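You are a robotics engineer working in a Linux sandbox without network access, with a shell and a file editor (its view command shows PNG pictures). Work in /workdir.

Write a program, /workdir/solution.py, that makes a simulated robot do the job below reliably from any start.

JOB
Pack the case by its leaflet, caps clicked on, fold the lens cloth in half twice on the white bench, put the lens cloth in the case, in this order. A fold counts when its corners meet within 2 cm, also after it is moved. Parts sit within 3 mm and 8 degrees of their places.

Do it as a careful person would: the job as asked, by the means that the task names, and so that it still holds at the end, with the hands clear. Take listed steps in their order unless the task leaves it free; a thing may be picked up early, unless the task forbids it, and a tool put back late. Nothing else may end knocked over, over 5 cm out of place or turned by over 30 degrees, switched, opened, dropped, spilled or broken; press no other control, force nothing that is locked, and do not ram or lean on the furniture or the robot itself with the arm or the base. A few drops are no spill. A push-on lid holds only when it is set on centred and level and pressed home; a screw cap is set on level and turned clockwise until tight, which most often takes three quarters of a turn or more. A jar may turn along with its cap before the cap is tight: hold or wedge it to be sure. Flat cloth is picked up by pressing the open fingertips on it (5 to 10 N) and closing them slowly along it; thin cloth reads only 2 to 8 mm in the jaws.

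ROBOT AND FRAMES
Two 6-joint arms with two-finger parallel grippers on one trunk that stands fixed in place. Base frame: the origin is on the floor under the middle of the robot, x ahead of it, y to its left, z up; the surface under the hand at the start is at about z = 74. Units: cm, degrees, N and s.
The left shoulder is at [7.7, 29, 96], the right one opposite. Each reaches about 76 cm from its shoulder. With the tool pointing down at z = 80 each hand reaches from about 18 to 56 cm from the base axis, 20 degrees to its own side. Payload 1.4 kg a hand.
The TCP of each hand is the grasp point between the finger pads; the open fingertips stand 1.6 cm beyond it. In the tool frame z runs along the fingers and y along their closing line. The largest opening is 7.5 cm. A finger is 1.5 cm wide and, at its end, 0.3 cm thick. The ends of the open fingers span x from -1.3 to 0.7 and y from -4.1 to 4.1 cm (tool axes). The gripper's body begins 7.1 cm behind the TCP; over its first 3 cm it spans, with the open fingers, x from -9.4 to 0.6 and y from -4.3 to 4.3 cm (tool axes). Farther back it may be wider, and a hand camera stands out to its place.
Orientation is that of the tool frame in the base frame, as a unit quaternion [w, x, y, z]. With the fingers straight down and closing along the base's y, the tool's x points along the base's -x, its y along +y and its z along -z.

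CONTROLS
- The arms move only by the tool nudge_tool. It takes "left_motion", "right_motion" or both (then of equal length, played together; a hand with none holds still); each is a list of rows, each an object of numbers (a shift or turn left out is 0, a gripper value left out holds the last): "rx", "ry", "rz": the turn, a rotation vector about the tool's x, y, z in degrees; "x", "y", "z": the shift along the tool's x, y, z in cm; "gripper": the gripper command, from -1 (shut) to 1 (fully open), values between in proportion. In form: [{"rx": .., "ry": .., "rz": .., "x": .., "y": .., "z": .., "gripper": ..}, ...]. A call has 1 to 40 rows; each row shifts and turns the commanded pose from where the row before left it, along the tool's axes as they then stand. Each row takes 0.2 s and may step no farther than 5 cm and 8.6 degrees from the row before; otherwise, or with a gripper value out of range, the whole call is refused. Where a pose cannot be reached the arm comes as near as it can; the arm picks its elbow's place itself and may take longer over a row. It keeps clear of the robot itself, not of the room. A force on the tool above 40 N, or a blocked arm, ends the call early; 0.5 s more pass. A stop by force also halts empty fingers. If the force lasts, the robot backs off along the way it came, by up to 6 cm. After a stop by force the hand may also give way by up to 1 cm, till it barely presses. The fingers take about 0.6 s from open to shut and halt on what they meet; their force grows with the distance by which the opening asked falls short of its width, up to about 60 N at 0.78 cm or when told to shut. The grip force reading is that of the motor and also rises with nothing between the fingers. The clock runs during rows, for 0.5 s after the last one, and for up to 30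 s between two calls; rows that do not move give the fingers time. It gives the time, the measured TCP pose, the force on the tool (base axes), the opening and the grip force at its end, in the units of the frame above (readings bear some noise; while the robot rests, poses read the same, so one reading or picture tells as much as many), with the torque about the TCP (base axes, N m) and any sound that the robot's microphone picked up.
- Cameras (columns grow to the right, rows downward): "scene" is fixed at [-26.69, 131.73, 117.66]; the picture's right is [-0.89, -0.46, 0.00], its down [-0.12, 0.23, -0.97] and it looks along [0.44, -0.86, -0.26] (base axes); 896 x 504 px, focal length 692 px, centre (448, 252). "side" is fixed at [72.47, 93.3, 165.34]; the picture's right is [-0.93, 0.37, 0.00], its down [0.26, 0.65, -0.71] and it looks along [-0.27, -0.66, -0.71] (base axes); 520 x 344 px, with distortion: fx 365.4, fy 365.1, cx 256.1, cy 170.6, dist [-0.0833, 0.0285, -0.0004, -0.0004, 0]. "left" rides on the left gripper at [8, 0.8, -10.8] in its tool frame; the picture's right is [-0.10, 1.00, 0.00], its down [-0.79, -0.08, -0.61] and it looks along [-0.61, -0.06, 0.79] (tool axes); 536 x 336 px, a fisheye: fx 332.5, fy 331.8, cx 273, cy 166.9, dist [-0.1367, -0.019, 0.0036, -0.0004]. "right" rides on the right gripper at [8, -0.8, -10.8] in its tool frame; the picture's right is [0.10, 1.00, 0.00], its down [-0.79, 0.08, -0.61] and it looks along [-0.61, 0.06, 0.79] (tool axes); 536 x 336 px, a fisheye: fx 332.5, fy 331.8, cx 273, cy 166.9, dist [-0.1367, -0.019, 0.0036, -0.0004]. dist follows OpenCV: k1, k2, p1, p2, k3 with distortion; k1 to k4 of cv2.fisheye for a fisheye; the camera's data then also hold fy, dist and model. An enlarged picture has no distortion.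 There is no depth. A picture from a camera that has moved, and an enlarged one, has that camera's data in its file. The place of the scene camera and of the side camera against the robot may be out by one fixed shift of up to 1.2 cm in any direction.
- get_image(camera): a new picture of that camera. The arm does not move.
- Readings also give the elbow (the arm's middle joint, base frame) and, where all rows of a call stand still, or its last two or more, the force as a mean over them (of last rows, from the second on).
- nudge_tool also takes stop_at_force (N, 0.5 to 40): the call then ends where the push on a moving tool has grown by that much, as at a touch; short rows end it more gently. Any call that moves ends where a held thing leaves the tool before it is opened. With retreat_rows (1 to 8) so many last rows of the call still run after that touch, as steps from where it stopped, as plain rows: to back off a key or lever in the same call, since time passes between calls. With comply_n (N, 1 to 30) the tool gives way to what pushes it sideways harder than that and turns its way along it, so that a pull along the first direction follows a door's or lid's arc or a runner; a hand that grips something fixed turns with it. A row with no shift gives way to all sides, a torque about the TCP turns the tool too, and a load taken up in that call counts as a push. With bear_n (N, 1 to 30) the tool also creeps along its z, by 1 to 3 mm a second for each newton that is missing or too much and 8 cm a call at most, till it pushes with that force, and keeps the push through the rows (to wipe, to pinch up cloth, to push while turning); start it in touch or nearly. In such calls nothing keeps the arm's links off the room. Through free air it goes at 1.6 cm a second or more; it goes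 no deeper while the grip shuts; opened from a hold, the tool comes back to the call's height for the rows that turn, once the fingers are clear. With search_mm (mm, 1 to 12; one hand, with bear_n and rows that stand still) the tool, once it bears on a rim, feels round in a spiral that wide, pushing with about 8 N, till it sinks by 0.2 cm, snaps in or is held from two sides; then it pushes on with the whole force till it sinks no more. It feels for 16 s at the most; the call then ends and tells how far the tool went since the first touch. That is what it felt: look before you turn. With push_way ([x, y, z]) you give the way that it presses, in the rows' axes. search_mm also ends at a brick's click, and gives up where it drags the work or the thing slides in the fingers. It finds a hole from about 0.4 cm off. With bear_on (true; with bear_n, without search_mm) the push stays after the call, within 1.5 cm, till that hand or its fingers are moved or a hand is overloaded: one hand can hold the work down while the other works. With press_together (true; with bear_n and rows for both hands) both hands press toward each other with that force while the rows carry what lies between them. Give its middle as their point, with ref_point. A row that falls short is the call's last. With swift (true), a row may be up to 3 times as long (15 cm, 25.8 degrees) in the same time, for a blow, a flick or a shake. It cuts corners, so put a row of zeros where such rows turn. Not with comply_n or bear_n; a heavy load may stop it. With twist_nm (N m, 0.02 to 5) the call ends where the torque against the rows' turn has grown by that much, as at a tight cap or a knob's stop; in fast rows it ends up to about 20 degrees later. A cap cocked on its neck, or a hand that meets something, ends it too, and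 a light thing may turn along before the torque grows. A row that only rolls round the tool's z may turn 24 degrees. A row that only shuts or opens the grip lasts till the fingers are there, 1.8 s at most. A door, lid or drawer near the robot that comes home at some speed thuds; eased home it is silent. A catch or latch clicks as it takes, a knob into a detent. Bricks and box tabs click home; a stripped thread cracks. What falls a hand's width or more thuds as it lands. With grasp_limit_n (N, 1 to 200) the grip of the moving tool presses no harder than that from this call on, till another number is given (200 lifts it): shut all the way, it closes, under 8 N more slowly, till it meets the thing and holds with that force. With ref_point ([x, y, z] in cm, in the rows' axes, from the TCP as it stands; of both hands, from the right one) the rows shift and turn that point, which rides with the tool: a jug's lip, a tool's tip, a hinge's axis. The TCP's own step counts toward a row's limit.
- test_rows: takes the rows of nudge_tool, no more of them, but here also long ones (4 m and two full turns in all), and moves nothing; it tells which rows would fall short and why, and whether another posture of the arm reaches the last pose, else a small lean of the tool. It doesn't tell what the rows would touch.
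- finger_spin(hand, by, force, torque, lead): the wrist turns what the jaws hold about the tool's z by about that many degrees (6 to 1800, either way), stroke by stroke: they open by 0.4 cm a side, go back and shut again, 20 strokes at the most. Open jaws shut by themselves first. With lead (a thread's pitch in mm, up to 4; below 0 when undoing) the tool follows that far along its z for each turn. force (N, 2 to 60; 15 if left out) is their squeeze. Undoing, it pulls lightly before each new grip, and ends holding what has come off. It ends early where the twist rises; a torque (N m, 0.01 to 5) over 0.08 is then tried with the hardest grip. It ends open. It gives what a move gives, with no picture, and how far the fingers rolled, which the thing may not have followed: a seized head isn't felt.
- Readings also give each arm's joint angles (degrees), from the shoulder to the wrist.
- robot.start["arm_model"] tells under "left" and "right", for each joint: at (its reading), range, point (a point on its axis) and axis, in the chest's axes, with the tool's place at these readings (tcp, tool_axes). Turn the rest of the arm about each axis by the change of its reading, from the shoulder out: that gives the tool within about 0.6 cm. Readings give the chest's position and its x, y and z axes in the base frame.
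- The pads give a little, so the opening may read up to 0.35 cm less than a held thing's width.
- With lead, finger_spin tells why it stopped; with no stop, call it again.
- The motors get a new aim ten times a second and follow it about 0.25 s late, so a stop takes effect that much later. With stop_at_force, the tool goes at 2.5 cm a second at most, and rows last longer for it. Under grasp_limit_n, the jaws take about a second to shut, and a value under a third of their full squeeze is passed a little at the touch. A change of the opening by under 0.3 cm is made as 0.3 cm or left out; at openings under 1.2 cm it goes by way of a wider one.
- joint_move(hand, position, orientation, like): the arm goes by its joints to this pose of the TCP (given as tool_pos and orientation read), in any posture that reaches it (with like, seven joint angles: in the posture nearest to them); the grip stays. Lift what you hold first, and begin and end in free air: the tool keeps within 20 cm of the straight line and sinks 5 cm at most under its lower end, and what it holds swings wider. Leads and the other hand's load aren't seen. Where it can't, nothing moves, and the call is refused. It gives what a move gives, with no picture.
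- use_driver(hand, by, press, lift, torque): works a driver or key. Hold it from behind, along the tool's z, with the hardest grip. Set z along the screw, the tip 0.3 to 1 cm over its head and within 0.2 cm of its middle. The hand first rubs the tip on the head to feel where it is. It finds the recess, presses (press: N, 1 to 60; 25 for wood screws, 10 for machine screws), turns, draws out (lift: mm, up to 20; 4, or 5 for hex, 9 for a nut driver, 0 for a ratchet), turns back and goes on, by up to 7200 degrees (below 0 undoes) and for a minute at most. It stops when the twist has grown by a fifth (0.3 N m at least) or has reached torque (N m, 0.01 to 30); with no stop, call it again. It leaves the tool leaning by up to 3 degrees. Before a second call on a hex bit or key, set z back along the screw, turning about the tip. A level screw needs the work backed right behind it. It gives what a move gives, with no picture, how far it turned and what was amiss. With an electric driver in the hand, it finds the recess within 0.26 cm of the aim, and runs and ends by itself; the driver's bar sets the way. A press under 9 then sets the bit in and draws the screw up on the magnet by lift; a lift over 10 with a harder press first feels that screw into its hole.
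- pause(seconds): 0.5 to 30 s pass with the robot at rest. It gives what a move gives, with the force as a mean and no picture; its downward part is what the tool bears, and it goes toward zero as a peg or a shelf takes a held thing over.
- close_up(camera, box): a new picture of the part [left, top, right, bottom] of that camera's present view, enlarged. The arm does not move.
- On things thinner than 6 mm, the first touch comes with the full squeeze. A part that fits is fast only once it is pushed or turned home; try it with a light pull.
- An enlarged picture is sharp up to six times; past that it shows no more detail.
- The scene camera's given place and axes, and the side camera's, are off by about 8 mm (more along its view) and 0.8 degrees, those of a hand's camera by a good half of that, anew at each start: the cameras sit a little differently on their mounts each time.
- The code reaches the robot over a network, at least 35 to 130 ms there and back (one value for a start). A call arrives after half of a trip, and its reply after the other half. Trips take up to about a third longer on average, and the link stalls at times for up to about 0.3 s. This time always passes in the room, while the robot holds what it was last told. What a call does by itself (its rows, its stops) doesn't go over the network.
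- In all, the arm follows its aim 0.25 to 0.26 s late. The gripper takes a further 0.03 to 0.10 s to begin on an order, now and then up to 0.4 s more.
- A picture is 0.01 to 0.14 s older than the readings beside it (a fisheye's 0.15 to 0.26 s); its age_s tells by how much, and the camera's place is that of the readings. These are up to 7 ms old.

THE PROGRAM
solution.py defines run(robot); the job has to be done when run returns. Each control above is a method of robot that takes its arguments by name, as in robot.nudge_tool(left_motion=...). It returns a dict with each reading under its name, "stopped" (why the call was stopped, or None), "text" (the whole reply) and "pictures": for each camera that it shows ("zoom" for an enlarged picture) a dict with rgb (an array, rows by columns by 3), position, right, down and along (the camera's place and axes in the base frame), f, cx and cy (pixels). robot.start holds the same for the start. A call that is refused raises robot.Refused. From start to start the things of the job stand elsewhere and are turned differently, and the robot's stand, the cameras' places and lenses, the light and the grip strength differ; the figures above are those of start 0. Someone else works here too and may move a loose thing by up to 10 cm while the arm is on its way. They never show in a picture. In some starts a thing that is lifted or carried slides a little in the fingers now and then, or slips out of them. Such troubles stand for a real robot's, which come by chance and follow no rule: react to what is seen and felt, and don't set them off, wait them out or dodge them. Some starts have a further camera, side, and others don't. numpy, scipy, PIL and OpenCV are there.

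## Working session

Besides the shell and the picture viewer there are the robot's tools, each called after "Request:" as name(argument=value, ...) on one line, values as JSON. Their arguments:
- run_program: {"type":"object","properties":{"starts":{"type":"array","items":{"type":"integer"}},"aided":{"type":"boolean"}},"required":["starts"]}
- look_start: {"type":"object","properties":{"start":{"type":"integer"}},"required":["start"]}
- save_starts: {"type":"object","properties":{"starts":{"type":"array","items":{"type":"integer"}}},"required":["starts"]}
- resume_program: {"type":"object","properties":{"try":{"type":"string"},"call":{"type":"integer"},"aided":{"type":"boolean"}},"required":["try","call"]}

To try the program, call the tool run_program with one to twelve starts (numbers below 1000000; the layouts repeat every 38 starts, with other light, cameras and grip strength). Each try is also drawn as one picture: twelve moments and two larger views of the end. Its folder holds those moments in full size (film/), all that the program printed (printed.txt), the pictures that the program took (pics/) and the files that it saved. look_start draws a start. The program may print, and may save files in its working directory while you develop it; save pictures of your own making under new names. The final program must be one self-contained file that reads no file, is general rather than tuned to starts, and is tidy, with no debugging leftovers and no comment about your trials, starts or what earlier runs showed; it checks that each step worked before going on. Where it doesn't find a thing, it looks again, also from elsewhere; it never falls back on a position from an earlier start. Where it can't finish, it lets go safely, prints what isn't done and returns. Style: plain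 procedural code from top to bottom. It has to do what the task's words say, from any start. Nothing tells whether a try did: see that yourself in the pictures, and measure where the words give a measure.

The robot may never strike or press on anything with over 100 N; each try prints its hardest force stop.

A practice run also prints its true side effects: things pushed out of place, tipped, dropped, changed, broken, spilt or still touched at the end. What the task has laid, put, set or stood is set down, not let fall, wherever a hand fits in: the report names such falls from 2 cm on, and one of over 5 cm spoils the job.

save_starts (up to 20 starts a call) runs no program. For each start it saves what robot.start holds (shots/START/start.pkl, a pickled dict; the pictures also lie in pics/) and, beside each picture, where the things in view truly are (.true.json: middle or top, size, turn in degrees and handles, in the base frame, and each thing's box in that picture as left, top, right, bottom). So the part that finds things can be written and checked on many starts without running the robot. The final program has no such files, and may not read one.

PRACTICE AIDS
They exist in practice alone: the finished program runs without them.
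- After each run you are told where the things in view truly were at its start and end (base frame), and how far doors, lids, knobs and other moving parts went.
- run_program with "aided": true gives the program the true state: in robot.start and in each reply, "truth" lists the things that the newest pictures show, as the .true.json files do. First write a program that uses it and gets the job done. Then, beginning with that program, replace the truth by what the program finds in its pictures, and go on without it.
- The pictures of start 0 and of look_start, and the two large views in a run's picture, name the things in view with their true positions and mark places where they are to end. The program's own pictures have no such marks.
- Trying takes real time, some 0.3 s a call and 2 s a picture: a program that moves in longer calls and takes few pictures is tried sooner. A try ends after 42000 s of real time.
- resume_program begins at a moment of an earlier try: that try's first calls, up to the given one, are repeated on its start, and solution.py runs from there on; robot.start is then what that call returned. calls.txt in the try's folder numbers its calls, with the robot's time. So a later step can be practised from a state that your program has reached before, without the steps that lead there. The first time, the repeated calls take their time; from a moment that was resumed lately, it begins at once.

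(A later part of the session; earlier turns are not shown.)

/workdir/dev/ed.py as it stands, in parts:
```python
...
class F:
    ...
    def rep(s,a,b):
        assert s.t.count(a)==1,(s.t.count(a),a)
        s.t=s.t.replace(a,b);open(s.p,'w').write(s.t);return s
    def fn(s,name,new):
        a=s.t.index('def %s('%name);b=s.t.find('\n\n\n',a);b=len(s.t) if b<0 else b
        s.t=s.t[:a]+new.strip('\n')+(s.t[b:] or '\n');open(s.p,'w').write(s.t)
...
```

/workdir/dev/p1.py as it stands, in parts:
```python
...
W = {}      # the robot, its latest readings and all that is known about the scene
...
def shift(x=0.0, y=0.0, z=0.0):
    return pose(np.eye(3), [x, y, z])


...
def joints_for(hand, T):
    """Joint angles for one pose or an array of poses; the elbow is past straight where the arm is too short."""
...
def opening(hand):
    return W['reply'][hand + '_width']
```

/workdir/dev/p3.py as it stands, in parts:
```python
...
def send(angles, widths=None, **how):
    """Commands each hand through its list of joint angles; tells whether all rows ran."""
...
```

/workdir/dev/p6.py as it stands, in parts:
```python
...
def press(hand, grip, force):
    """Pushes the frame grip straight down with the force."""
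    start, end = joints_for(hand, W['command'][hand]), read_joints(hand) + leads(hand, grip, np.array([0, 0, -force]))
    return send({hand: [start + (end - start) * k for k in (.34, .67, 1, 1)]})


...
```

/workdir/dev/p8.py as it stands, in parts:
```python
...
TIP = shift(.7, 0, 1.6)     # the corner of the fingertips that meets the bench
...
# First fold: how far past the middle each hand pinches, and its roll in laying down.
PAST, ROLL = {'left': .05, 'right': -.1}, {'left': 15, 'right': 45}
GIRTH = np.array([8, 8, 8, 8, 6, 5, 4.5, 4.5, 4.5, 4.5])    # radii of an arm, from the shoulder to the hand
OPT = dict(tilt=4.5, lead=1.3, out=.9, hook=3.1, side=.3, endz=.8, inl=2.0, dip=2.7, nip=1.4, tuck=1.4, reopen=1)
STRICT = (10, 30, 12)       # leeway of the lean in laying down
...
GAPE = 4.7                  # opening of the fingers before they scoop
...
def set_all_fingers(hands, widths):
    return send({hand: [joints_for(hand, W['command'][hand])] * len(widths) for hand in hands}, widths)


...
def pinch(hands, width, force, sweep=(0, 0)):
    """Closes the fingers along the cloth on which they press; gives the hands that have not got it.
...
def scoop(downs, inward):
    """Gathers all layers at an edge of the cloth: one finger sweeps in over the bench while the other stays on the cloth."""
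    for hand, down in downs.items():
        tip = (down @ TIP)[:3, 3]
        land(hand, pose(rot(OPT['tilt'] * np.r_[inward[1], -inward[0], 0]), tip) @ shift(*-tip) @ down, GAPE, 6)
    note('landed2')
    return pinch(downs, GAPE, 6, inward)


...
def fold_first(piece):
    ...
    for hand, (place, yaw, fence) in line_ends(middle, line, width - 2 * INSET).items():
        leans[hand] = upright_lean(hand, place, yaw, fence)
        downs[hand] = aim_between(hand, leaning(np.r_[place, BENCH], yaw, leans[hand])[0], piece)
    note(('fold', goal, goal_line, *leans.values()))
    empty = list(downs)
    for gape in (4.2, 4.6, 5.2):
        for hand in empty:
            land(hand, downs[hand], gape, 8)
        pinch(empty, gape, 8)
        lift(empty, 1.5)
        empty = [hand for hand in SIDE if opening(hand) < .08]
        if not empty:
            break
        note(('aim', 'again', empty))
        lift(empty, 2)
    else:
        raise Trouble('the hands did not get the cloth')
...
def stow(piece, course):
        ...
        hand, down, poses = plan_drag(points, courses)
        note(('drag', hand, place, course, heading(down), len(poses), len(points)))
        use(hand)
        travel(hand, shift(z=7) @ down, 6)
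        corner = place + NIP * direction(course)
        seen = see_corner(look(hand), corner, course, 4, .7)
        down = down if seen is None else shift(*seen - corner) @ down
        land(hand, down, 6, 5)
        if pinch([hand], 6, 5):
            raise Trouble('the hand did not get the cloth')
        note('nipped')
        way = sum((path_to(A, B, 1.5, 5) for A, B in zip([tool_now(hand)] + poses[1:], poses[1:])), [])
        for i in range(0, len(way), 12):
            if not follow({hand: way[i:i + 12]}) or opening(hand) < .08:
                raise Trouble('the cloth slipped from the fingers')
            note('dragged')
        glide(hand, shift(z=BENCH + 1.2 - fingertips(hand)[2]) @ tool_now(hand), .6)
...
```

```bash
cd /workdir/dev; cat p7.py; grep -n "def press" -B32 -A28 p6.py; cat z4.py; cat b.sh
```

```text
# ---------------------------------------------------------------- seeing the cloth

CELL = .25
MAP_X, MAP_Y = np.arange(10, 95, CELL), np.arange(-55, 75, CELL)


def top_view(views, z=BENCH + .15):
    """The bench seen from above, put together from the views, and where any of them shows it."""
    places = grid_points(MAP_X, MAP_Y, z)
    total, sight = np.zeros((len(places), 3)), np.zeros(len(places))
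    for view in views:
        pixels, eye = project(view, places), view['camera'][:3, 3] - places
        weight = usable(view, pixels) * (30 * eye[:, 2] / norm(eye) ** 2) ** 6
        total += sample(view['image'], pixels) * weight[:, None]
        sight += weight
    return (total / (sight[:, None] + 1e-12)).reshape(len(MAP_X), len(MAP_Y), 3), sight.reshape(len(MAP_X), -1) > .003


def yellowness(colours):
    """1 for the cloth and 0 for the bench, in light and in shade."""
    red, green, blue = np.moveaxis(colours, -1, 0)
    return np.clip((1 - blue / (green + 1e-3)) / .55, 0, 1) * (green > .7 * red) * (red > .95 * green) * (red > .25)


def find_front(views):
    """The x at which the bench begins."""
    image, seen = top_view(views, BENCH)
    pale = (image.min(2) > .55) & (image.min(2) > .8 * image.max(2)) | (yellowness(image) > .5)
    span = abs(MAP_Y - W['scene']['case'][1, 3] - 10) < 40
    off = ((seen & ~pale)[:, span].sum(1) >= .7 * seen[:, span].sum(1))
    nearest = min(T[0, 3] for T in W['scene'].values())
    return MAP_X[off & (MAP_X < nearest)].max(initial=17) + 1


def cloth_outline(views):
    """Points around the largest yellow patch, and those of them beyond which nothing is seen."""
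    image, seen = top_view(views)
    yellow = (seen & (yellowness(image) > .5)).astype(np.uint8)
    contours = cv2.findContours(cv2.morphologyEx(yellow, cv2.MORPH_OPEN, np.ones((3, 3))), cv2.RETR_EXTERNAL,
                                cv2.CHAIN_APPROX_NONE)[0]
    contour = max(contours, key=cv2.contourArea, default=None)
    if contour is None or cv2.contourArea(contour) * CELL ** 2 < 35:
        return np.zeros((0, 2)), np.zeros((0, 2))
    columns, rows = contour[:, 0].T
    outline = np.c_[MAP_X[rows], MAP_Y[columns]]
    return outline, outline[cv2.erode(seen.astype(np.uint8), np.ones((5, 5)))[rows, columns] == 0]


def rectangle(outline, line=90):
    """The smallest rectangle around the points: middle, the axis nearest to the line, width along it, and length."""
    (x, y), sizes, angle = cv2.minAreaRect(outline.astype(np.float32))
    k = round((line - angle) / 90)
    return np.array([x, y]), angle + 90 * k, sizes[k % 2] - .5, sizes[1 - k % 2] - .5


def spots(piece, ahead, across):
    """Points of a rectangle, by shares of its half length and half width."""
    middle, line, width, length = piece
    return (middle + np.multiply.outer(ahead, direction(line - 90)) * length / 2
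            + np.multiply.outer(across, direction(line)) * width / 2)


def see_cloth(hand, piece):
    """Looks at the cloth, which is thought to be this rectangle, till all of its outline is seen."""
    views, need = [], np.ones(8)
    targets = spots(piece, [-1, -1, -1, 0, 1, 1, 1, 0], [-1, 0, 1, 1, 1, 0, -1, -1])
    for attempt in range(8):
        hand, T, worth = best_view([hand] if attempt < 4 else SIDE, np.c_[targets, np.full(len(need), BENCH)], need)
        use(hand)
        travel(hand, T, FULL_OPEN)
        views.append(look(hand))
        outline, unsure = cloth_outline(views)
        if len(unsure) < .01 * len(outline):
            return outline, views
        need = need * (1 - .8 * worth)
        if len(unsure):
            unsure = unsure[::1 + len(unsure) // 8]
            targets = np.vstack([targets, unsure + 3 * unit(unsure - outline.mean(0))])
            need = np.r_[need / 3, np.ones(len(unsure))]
    raise Trouble('the cloth is not in plain sight')


def see_edge(view, start, along, inward):
    """How far inward of the stretch from start to start + along the view shows an edge of the cloth, or None."""
    across = np.arange(-3, 3.01, .05)
    places = start + np.linspace(0, 1, 15)[:, None, None] * along + across[:, None] * inward
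    pixels = project(view, np.dstack([places, np.full(places.shape[:2], BENCH + .15)]))
    yellow, seen = yellowness(sample(view['image'], pixels)), usable(view, pixels)
    steps = np.where(seen[:, 12:] & seen[:, :-12], yellow[:, 12:] - yellow[:, :-12], 0)
    found = [np.average(across[6:-6], weights=np.maximum(s - .7 * s.max(), 0)) for s in steps if s.max() > .5]
    return np.median(found) if len(found) > 3 else None


def see_corner(view, place, course, leg=1.5, height=.15):
    """The corner of the cloth that lies near the place and points along the course, or None if it is hidden.

    It is the corner of the right angle that just holds the cloth's tip, over legs of the given length.
    """
    steps = np.arange(-3 - leg, 4, .05)
    places = place + steps[:, None, None] * direction(course - 45) + steps[:, None] * direction(course + 45)
    pixels = project(view, np.dstack([places, np.full(places.shape[:2], BENCH + height)]))
    seen = usable(view, pixels)
    yellow = ((yellowness(sample(view['image'], pixels)) > .5) & seen).astype(np.uint8)
    cells = np.argwhere(cv2.morphologyEx(yellow, cv2.MORPH_OPEN, np.ones((5, 5))))
    if not len(cells):
        return None
    i, j = cells[cells.sum(1) > cells.sum(1).max() - leg / .05].max(0)
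    plain = 10 < min(i, j) and max(i, j) < len(steps) - 6 and seen[norm(places - places[i, j]) < .7].all()
    return places[i, j] if plain else None


def cloth_share(view, place, reach):
    """How much of the bench within reach of the place the view shows to be cloth."""
    pixels = project(view, grid_points(*(np.linspace(-reach, reach, 9) + place[:, None])))
    return (usable(view, pixels) & (yellowness(sample(view['image'], pixels)) > .5)).mean()


118-    return tool_now(hand) @ inv(views[0]['tool']) @ goal
119-
120-
121-def carry(hand, name, goal):
122-    """Brings the held part to a pose in free air."""
123-    travel(hand, goal @ inv(W['grip']), load=(name, apply(W['grip'], part_points(name))))
124-
125-
126-def hover(hand, goal, rise, within):
127-    """Brings the held part over the goal: first up or across, then down."""
128-    miss = miss_of(hand, shift(z=rise) @ goal, W['grip'])
129-    if norm(miss[:2]) > .3 and abs(miss[2]) > .3:
130-        corner = shift(*-miss[:2], rise) if miss[2] > 0 else shift(z=rise - miss[2])
131-        settle(hand, corner @ goal, W['grip'], (.25, .25, .3, 4, 4, 8), 4)
132-    if miss[2] < -.8:
133-        glide(hand, shift(z=rise + .2) @ goal @ inv(W['grip']), .5)
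134-    settle(hand, shift(z=rise) @ goal, W['grip'], (within, within, .2, 1.5, 1.5, 6))
135-
136-
137-def strain(hand, grip, forces):
138-    """By how many degrees each joint gives when the frame grip pushes with each force (base axes)."""
139-    now = tool_now(hand)
140-    lever = np.degrees(jacobian(hand, joints_for(hand, now), shift(*(now @ grip)[:3, 3]))[:3]) / 100
141-    return forces @ lever / STIFFNESS
142-
143-
144-def leads(hand, grip, forces):
145-    """By how much each joint's command has to lead for the frame grip to push with each force."""
146-    lead = strain(hand, grip, forces)
147-    return W['sag'][hand] + lead + SLACK * np.tanh(lead)
148-
149-
150:def press(hand, grip, force):
151-    """Pushes the frame grip straight down with the force."""
152-    start, end = joints_for(hand, W['command'][hand]), read_joints(hand) + leads(hand, grip, np.array([0, 0, -force]))
153-    return send({hand: [start + (end - start) * k for k in (.34, .67, 1, 1)]})
154-
155-
156-def rub(hand, T, force, sideways):
157-    """Presses the held part down at the pose and pushes it round in all directions, so that it finds its way in."""
158-    k = np.arange(14)
159-    round_about = sideways * np.interp(k, [0, 2, 11, 13], [0, 1, 1, 0])[:, None] * direction(45 * k + 180) * [1, 1.4]
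160-    forces = np.c_[(round_about + [.08 * force, 0]) @ T[:2, :2].T, -force * np.interp(k, [0, 2, 11, 13], [.3, 1, 1, .7])]
161-    return send({hand: motor_angles(hand, T @ inv(W['grip'])) + leads(hand, W['grip'], forces)})
162-
163-
164-def lower(hand, goal, entry, lean):
165-    """Lowers the held part step by step, but no farther than it follows. Gives its height over the goal."""
166-    for k, rise in enumerate(np.arange(entry - .3, -.75, -.45)):
167-        glide(hand, shift(z=rise) @ goal @ twist(lean * ([k < 1] * 3 + [k < 2] * 3)) @ inv(W['grip']), .25)
168-        left = -miss_of(hand, goal, W['grip'])[2]
169-        if left > rise + .5 or left < .15:
170-            break
171-    return left
172-
173-
174-def aim(hand, name, place, goal, spot, rise):
175-    """Brings the held part by sight over a spot near its goal. Gives the goal as last seen."""
176-    for _ in range(3):
177-        hover(hand, goal @ spot, rise, .15)
178-        goal = see_held(hand, name, place)

def pack_case(): pass
def verdict(): pass
def stow(*a): pass
_run4=run
def run(robot):
    OPT.update(VAR.get(START,{}));ROLL['left']=OPT.get('roll',ROLL['left'])
    if START in VAR: print(VAR[START])
    try: _run4(robot)
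    except Exception: log(traceback.format_exc());print('CRASH',traceback.format_exc()[-200:])
    dump()
VAR={}
def tipstate(tag,way,stays):
    r=tc();c=np.zeros((4,3)) if r is None else np.c_[(r[:,:2]-FR['o'])@np.c_[FR['u'],[-FR['u'][1],FR['u'][0]]],r[:,2]-74]
    log('  ',tag,*['| %.2f %.1f %.1f'%(fingertips(h)@way+opening(h)/2-stays[h],np.degrees(tool_now(h)[2,1]*np.sign(tool_now(h)[:3,1]@way)),opening(h)) for h in SIDE],c[:,0].round(1),c[1:3,2].round(1))
#!/bin/bash
cd /workdir/dev; ./mk.sh p1.py p2.py p3.py p4.py p5.py p6.py p7.py p8.py p9.py dbg.py cx.py rx.py y0.py y4.py z1.py "$@"
```

```bash
cd /workdir/dev; cat z2.py; cat stg.py; cat sc.py; cat dbg.py | head -60
```

```text
_run=run
def run(robot):
    try: _run(robot)
    except Exception: log(traceback.format_exc());print('CRASH',traceback.format_exc()[-200:])
    log('END',len(CALLS),W['reply']['time_s'],round(time.time()-T0))
    if 'truth' in robot.start and not MOCK: verdict();st('end')
    dump()
"""per-stage corner mismatches: python3 stg.py run [run..]"""
import sys,glob,re,numpy as np
def rows(f):
    out={}
    for l in open(f):
        m=re.match(r'(\w+)\s+u \[(.*?)\] v \[(.*?)\] z \[(.*?)\] max (\S+) w (\S+) (\S+)(?: \[(.*?)\])?',l)
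        if m: out.setdefault(m[1],[]).append([np.array(m[i].split(),float) for i in (2,3,4)]+[float(m[5]),float(m[6]),float(m[7]),np.array((m[8] or '0 0 0').split(),float)])
    return out
def f(*a): return ' '.join(('%+.1f'%x).replace('0.','.') if abs(x)<.95 else '%+.1f'%x for x in a)
if __name__=='__main__':
  for r in sys.argv[1:]:
    for d in sorted(glob.glob('/workdir/runs/%s_*'%r)):
        try: R=rows(d+'/log.txt')
        except Exception: continue
        s=d.split('/')[-1].replace('_start',':')
        for t in ('strip','shut2','way2'):
            if t in R: u,v,z,*o=R[t][-1 if t=='shut2' else 0];s+=' |%s %s'%(t[:2],f(u[0]-u[3],v[0]-v[3]))+(' n %s'%f(v[1]-v[2]) if t=='strip' else ' z %.1f %.1f w %.2f %.2f'%(z[1],z[2],o[1],o[2]) if t=='shut2' else '')
        for t in ('rel2','end2'):
            if t in R:
                u,v,z,m,*o=R[t][0];s+=' |%s 03 %s 12 %s P %s z %.1f %.1f = %.1f'%(t[:3],f(u[0]-u[3],v[0]-v[3]),f(u[1]-u[2],v[1]-v[2]),f((u[1]+u[2]-u[0]-u[3])/2,(v[1]+v[2]-v[0]-v[3])/2),z[1],z[2],m) if t=='rel2' else ' > %.1f'%m
        print(s)
"""all first scoops: parameters, near-end offset, displacements"""
import sys,glob,re,numpy as np
from stg import rows,f
for r in sys.argv[1:]:
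  for d in sorted(glob.glob('/workdir/runs/%s_*'%r)):
    try: R=rows(d+'/log.txt');u,v,z,_,g,_,t=R['landed2'][0];U,V,Z,_,w,wr,T=R['shut2'][0];S=open(d+'/solution.py').read()
    except Exception: continue
    L=open(d+'/printed.txt').read();var=re.findall(r'^\{.*?\}',L)
    print(d.split('/')[-1].replace('_start',':')[:8],'g%.1f'%g,'off',f(u[1]-u[2],v[1]-v[2]),'| end',f(U[2]-u[2],U[1]-u[2]),'far',f(U[3]-u[3],U[0]-u[0],V[0]-V[3]-v[0]+v[3]),'z %.1f %.1f w %.2f %.2f'%(Z[2],Z[1],w,wr),'tip',f(T[0]-t[0]),*var)


import pickle,os,time,traceback,inspect,sys
np.set_printoptions(precision=2,suppress=True,linewidth=180)
LOG=open('log.txt','w');VIEWS=[];CALLS=[]
def log(*a): print(*a,file=LOG,flush=True)
def begin(robot):
    W.update({'robot':robot,'reply':robot.start,'scene':{},'offset':{h:np.zeros(6) for h in SIDE},'drift':{h:np.zeros(3) for h in SIDE},'mount':{h:np.eye(4) for h in SIDE},'command':{},'sag':{h:np.zeros(6) for h in SIDE},'squeeze':{h:200 for h in SIDE},'heard':'','whites':{h:[] for h in SIDE},'open view':{},'active':None,'lost':{},'missed':[],'clicked':set(),'cloth':[],'front':20})
def pack_view(v):
    v={k:a for k,a in v.items() if k not in('free','hulls')};v['image']=cv2.imencode('.jpg',(v['image']*v['white']).round().astype(np.uint8),[cv2.IMWRITE_JPEG_QUALITY,96,cv2.IMWRITE_JPEG_SAMPLING_FACTOR,cv2.IMWRITE_JPEG_SAMPLING_FACTOR_444])[1];return v
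def who(k=2): return sys._getframe(k).f_code.co_name
_make_view=make_view
def make_view(*a):
    v=_make_view(*a);v['id']=len(VIEWS);v['scene']=dict(W['scene']);v['n']=len(CALLS);VIEWS.append(pack_view(v));CALLS.append(None);return v
_call=call
def call(tool_name,**a):
    r=_call(tool_name,**a);CALLS.append({k:v for k,v in r.items() if k not in('pictures','truth')})
    extra=[l for l in r['text'].split('\n') if l.strip() and not l.startswith(('left_','right_','chest','time_s','left joints allow','right joints allow','stops so far'))]
    if r['stopped'] or extra: log('   !',len(CALLS),r['stopped'],' '.join(extra)[:200])
    return r
def dump():
    pickle.dump((VIEWS,{k:W[k] for k in W if k in('scene','offset','mount','drift','cloth','front','whites','clicked','lost','sag')},CALLS),open('d.pkl','wb'))
```

```bash
cd /workdir/dev; cat ed.py; cat > e.py <<'E'
from ed import F
f=F('p8.py')
f.rep("{'left': .05, 'right': -.1}","{'left': .35, 'right': -.3}")
f.rep("hook=3.1, side=.3","hook=3.1, side=.55, ease=1.5, easew=1.25")
f.fn('pinch','''def pinch(hands, width, sweep=(0, 0)):
    """Closes the fingers along the cloth on which they press; gives the hands that have not got it.

    With a sweep the hands move that way meanwhile, so that the finger on that side stays where it is.
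    The press is eased before the fingers shut, or cloth would jam under them.
    """
    W['squeeze'].update(dict.fromkeys(hands, 200))
    widths = np.arange(width, OPT['easew'], -.35)
    steps = np.outer((width - widths) / 2 + OPT['lead'], sweep)
    send({hand: [joints_for(hand, shift(*step) @ W['command'][hand]) for step in steps] for hand in hands}, widths)
    for hand in hands:
        press(hand, TIP, OPT['ease'])
    if not set_all_fingers(hands, [0, 0]):
        set_all_fingers(hands, [0, 0])
    for hand in hands:
        press(hand, TIP, 0)
    return [hand for hand in hands if opening(hand) < .08]
''')
f.rep("pinch(downs, GAPE, 6, inward)","pinch(downs, GAPE, inward)")
f.rep("pinch(empty, gape, 8)","pinch(empty, gape)")
f.rep("pinch([hand], 6, 5)","pinch([hand], 6)")
E
python3 e.py; grep -n "pinch(" *.py | grep -v "^p8_\|^x\|^t[0-9]" | head -20; cat z1.py
```

```text
import sys
class F:
    def __init__(s,p): s.p='/workdir/dev/'+p;s.t=open(s.p).read()
    def rep(s,a,b):
        assert s.t.count(a)==1,(s.t.count(a),a)
        s.t=s.t.replace(a,b);open(s.p,'w').write(s.t);return s
    def fn(s,name,new):
        a=s.t.index('def %s('%name);b=s.t.find('\n\n\n',a);b=len(s.t) if b<0 else b
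        s.t=s.t[:a]+new.strip('\n')+(s.t[b:] or '\n');open(s.p,'w').write(s.t)
    def add(s,new): s.t=s.t.rstrip('\n')+'\n\n\n'+new.strip('\n')+'\n\n\n';open(s.p,'w').write(s.t)
c0.py:5:def pinch(h,T,w=4.0,f=7,n=8,shots=False):
e.py:5:f.fn('pinch','''def pinch(hands, width, sweep=(0, 0)):
e.py:23:f.rep("pinch(downs, GAPE, 6, inward)","pinch(downs, GAPE, inward)")
e.py:24:f.rep("pinch(empty, gape, 8)","pinch(empty, gape)")
e.py:25:f.rep("pinch([hand], 6, 5)","pinch([hand], 6)")
e1.py:27:    if pinch(SIDE, gape, 6, np.r_[axes[0], 0]) < .08:
e2.py:9:        pinch(h,T,w,f,shots=True)
p8.py:149:def pinch(hands, width, sweep=(0, 0)):
p8.py:174:    return pinch(downs, GAPE, inward)
p8.py:185:def unpinch(hands, width):
p8.py:316:        pinch(empty, gape)
p8.py:332:    unpinch(SIDE, 3.5)
p8.py:365:        unpinch(empty, 3)
p8.py:473:        if pinch([hand], 6):
p8.py:484:        unpinch([hand], 4.5)
p9.py:12:        unpinch(holding, 4)



FR={};H=['left'];MOCK=os.getcwd().startswith('/tmp/mock');CC=[None]
_call3=call
def call(tool_name,**a):
    r=_call3(tool_name,**a)
    for t in r.get('truth',[]):
        if t['name']=='lens cloth' and 'own_corners' in t: CC[0]=(len(CALLS),np.array(t['own_corners']));CALLS[-1]['corners']=CC[0][1]
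    return r
def tc(): return CC[0][1] if CC[0] and CC[0][0]==len(CALLS) else true_cloth() if 'truth' in W['robot'].start and not MOCK else None
def st(tag,pic=False):
    r=tc()
    if r is None: return
    u=FR.get('u',np.array([1.,0]))
    if FR.get('follow'): u=direction(bearing(fingertips(W['active'])[:2]-r[:,:2].mean(0))+135)
    M=np.c_[u,[-u[1],u[0]]];o=r[2,:2] if FR.get('follow') or 'o' not in FR else FR['o'];c=(r[:,:2]-o)@M;d=norm(r[:,None]-r[None])
    tp=[np.r_[(fingertips(h)[:2]-o)@M,fingertips(h)[2]-74].round(1) for h in (['left'] if not FR.get('follow') else [W['active']])]
    log(f'{tag:7s} u',c[:,0].round(1),'v',c[:,1].round(1),'z',(r[:,2]-74).round(1),'max',d.max().round(1),'w',opening('left'),opening('right'),*tp,len(CALLS))
    if pic: scenepic(tag,r.mean(0)+[-4,-6,2],half=(85,50))
    return r
def gaps(r): return '%.1f/%.1f'%(norm(r[:,None]-r[None]).max(),norm((r[:,None]-r[None])[...,:2]).max())
_note1=note
def note(tag):
    if type(tag)==tuple:
        if tag[0]=='stage':
            log('STAGE',tag[1],'call',len(CALLS),W['reply']['time_s'],round(time.time()-T0),tag[2]);dump()
            if tag[1]=='PACKED' and 'truth' in W['robot'].start and not MOCK: verdict()
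            c=tc()
            if tag[1]=='STRIP' and c is not None: c=c[:,:2];FR.update(u=unit(c[0]+c[3]-c[1]-c[2]),o=c[2]);st('strip')
            if tag[1]=='PACKET': FR['follow']=1
        elif tag[0]=='scoop':
            _,t,ends,way=tag;way=np.r_[way,0];r=tc();c=np.zeros((4,3)) if r is None else np.c_[(r[:,:2]-FR['o'])@np.c_[FR['u'],[-FR['u'][1],FR['u'][0]]],r[:,2]-74]
            log('  ',t,*['| %.1f %.1f %.1f'%((fingertips(h)-(ends[h]@TIP)[:3,3])@way+opening(h)/2,np.degrees(tool_now(h)[2,1]*np.sign(tool_now(h)[:3,1]@way)),opening(h)) for h in SIDE if h in ends],c[:,int(abs(way[1])>.7)].round(1),c[1:3,2].round(1))
        elif tag[0] in('fold','drag','aim','cost') or tag[0]=='pair' and tag[1]>6: log(*tag)
        else: _note1(tag)
    elif tag.endswith('2') or tag in('nipped','left','dragged'):
        r=st(tag,tag in FR.get('pics',('rel2','end2')))
        if tag in('rel2','end2','left') and r is not None: print(tag,gaps(r),end=' ')
    elif tag=='rel':
        c=tc()
        if c is None: return
        U=unit((c[1]+c[2]-c[0]-c[3])[:2]);u,v=c[:,:2]@U,c[:,:2]@direction(bearing(U)-90)
        print('fold 1 gap %.1f %.1f shear %.1f %.1f'%(v[0]-v[3],v[1]-v[2],u[0]-u[3],u[1]-u[2]),end=' ')
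T0=time.time()
if MOCK:
    def cloth_share(*a): return 0
    def pack_case(_p=pack_case):
        if os.environ.get('PACK'): return _p()
        for n in ORDER: W['scene'][n]=goal_of(n)
    def see_cloth(hand,piece):
        if min(piece[2:])>18: piece=(*piece[:2],28.2,28.2)
        return spots((*piece[:2],piece[2]+.5,piece[3]+.5),np.array([-1,-1,1,1]),np.array([-1,1,1,-1])),[]
```

```bash
cd /workdir/dev; ./b.sh z4.py && timeout 550 python3 mock.py 23 | tail -5
```

```text
MOCK 23 done 84 calls 220 s sim 55 s real
```

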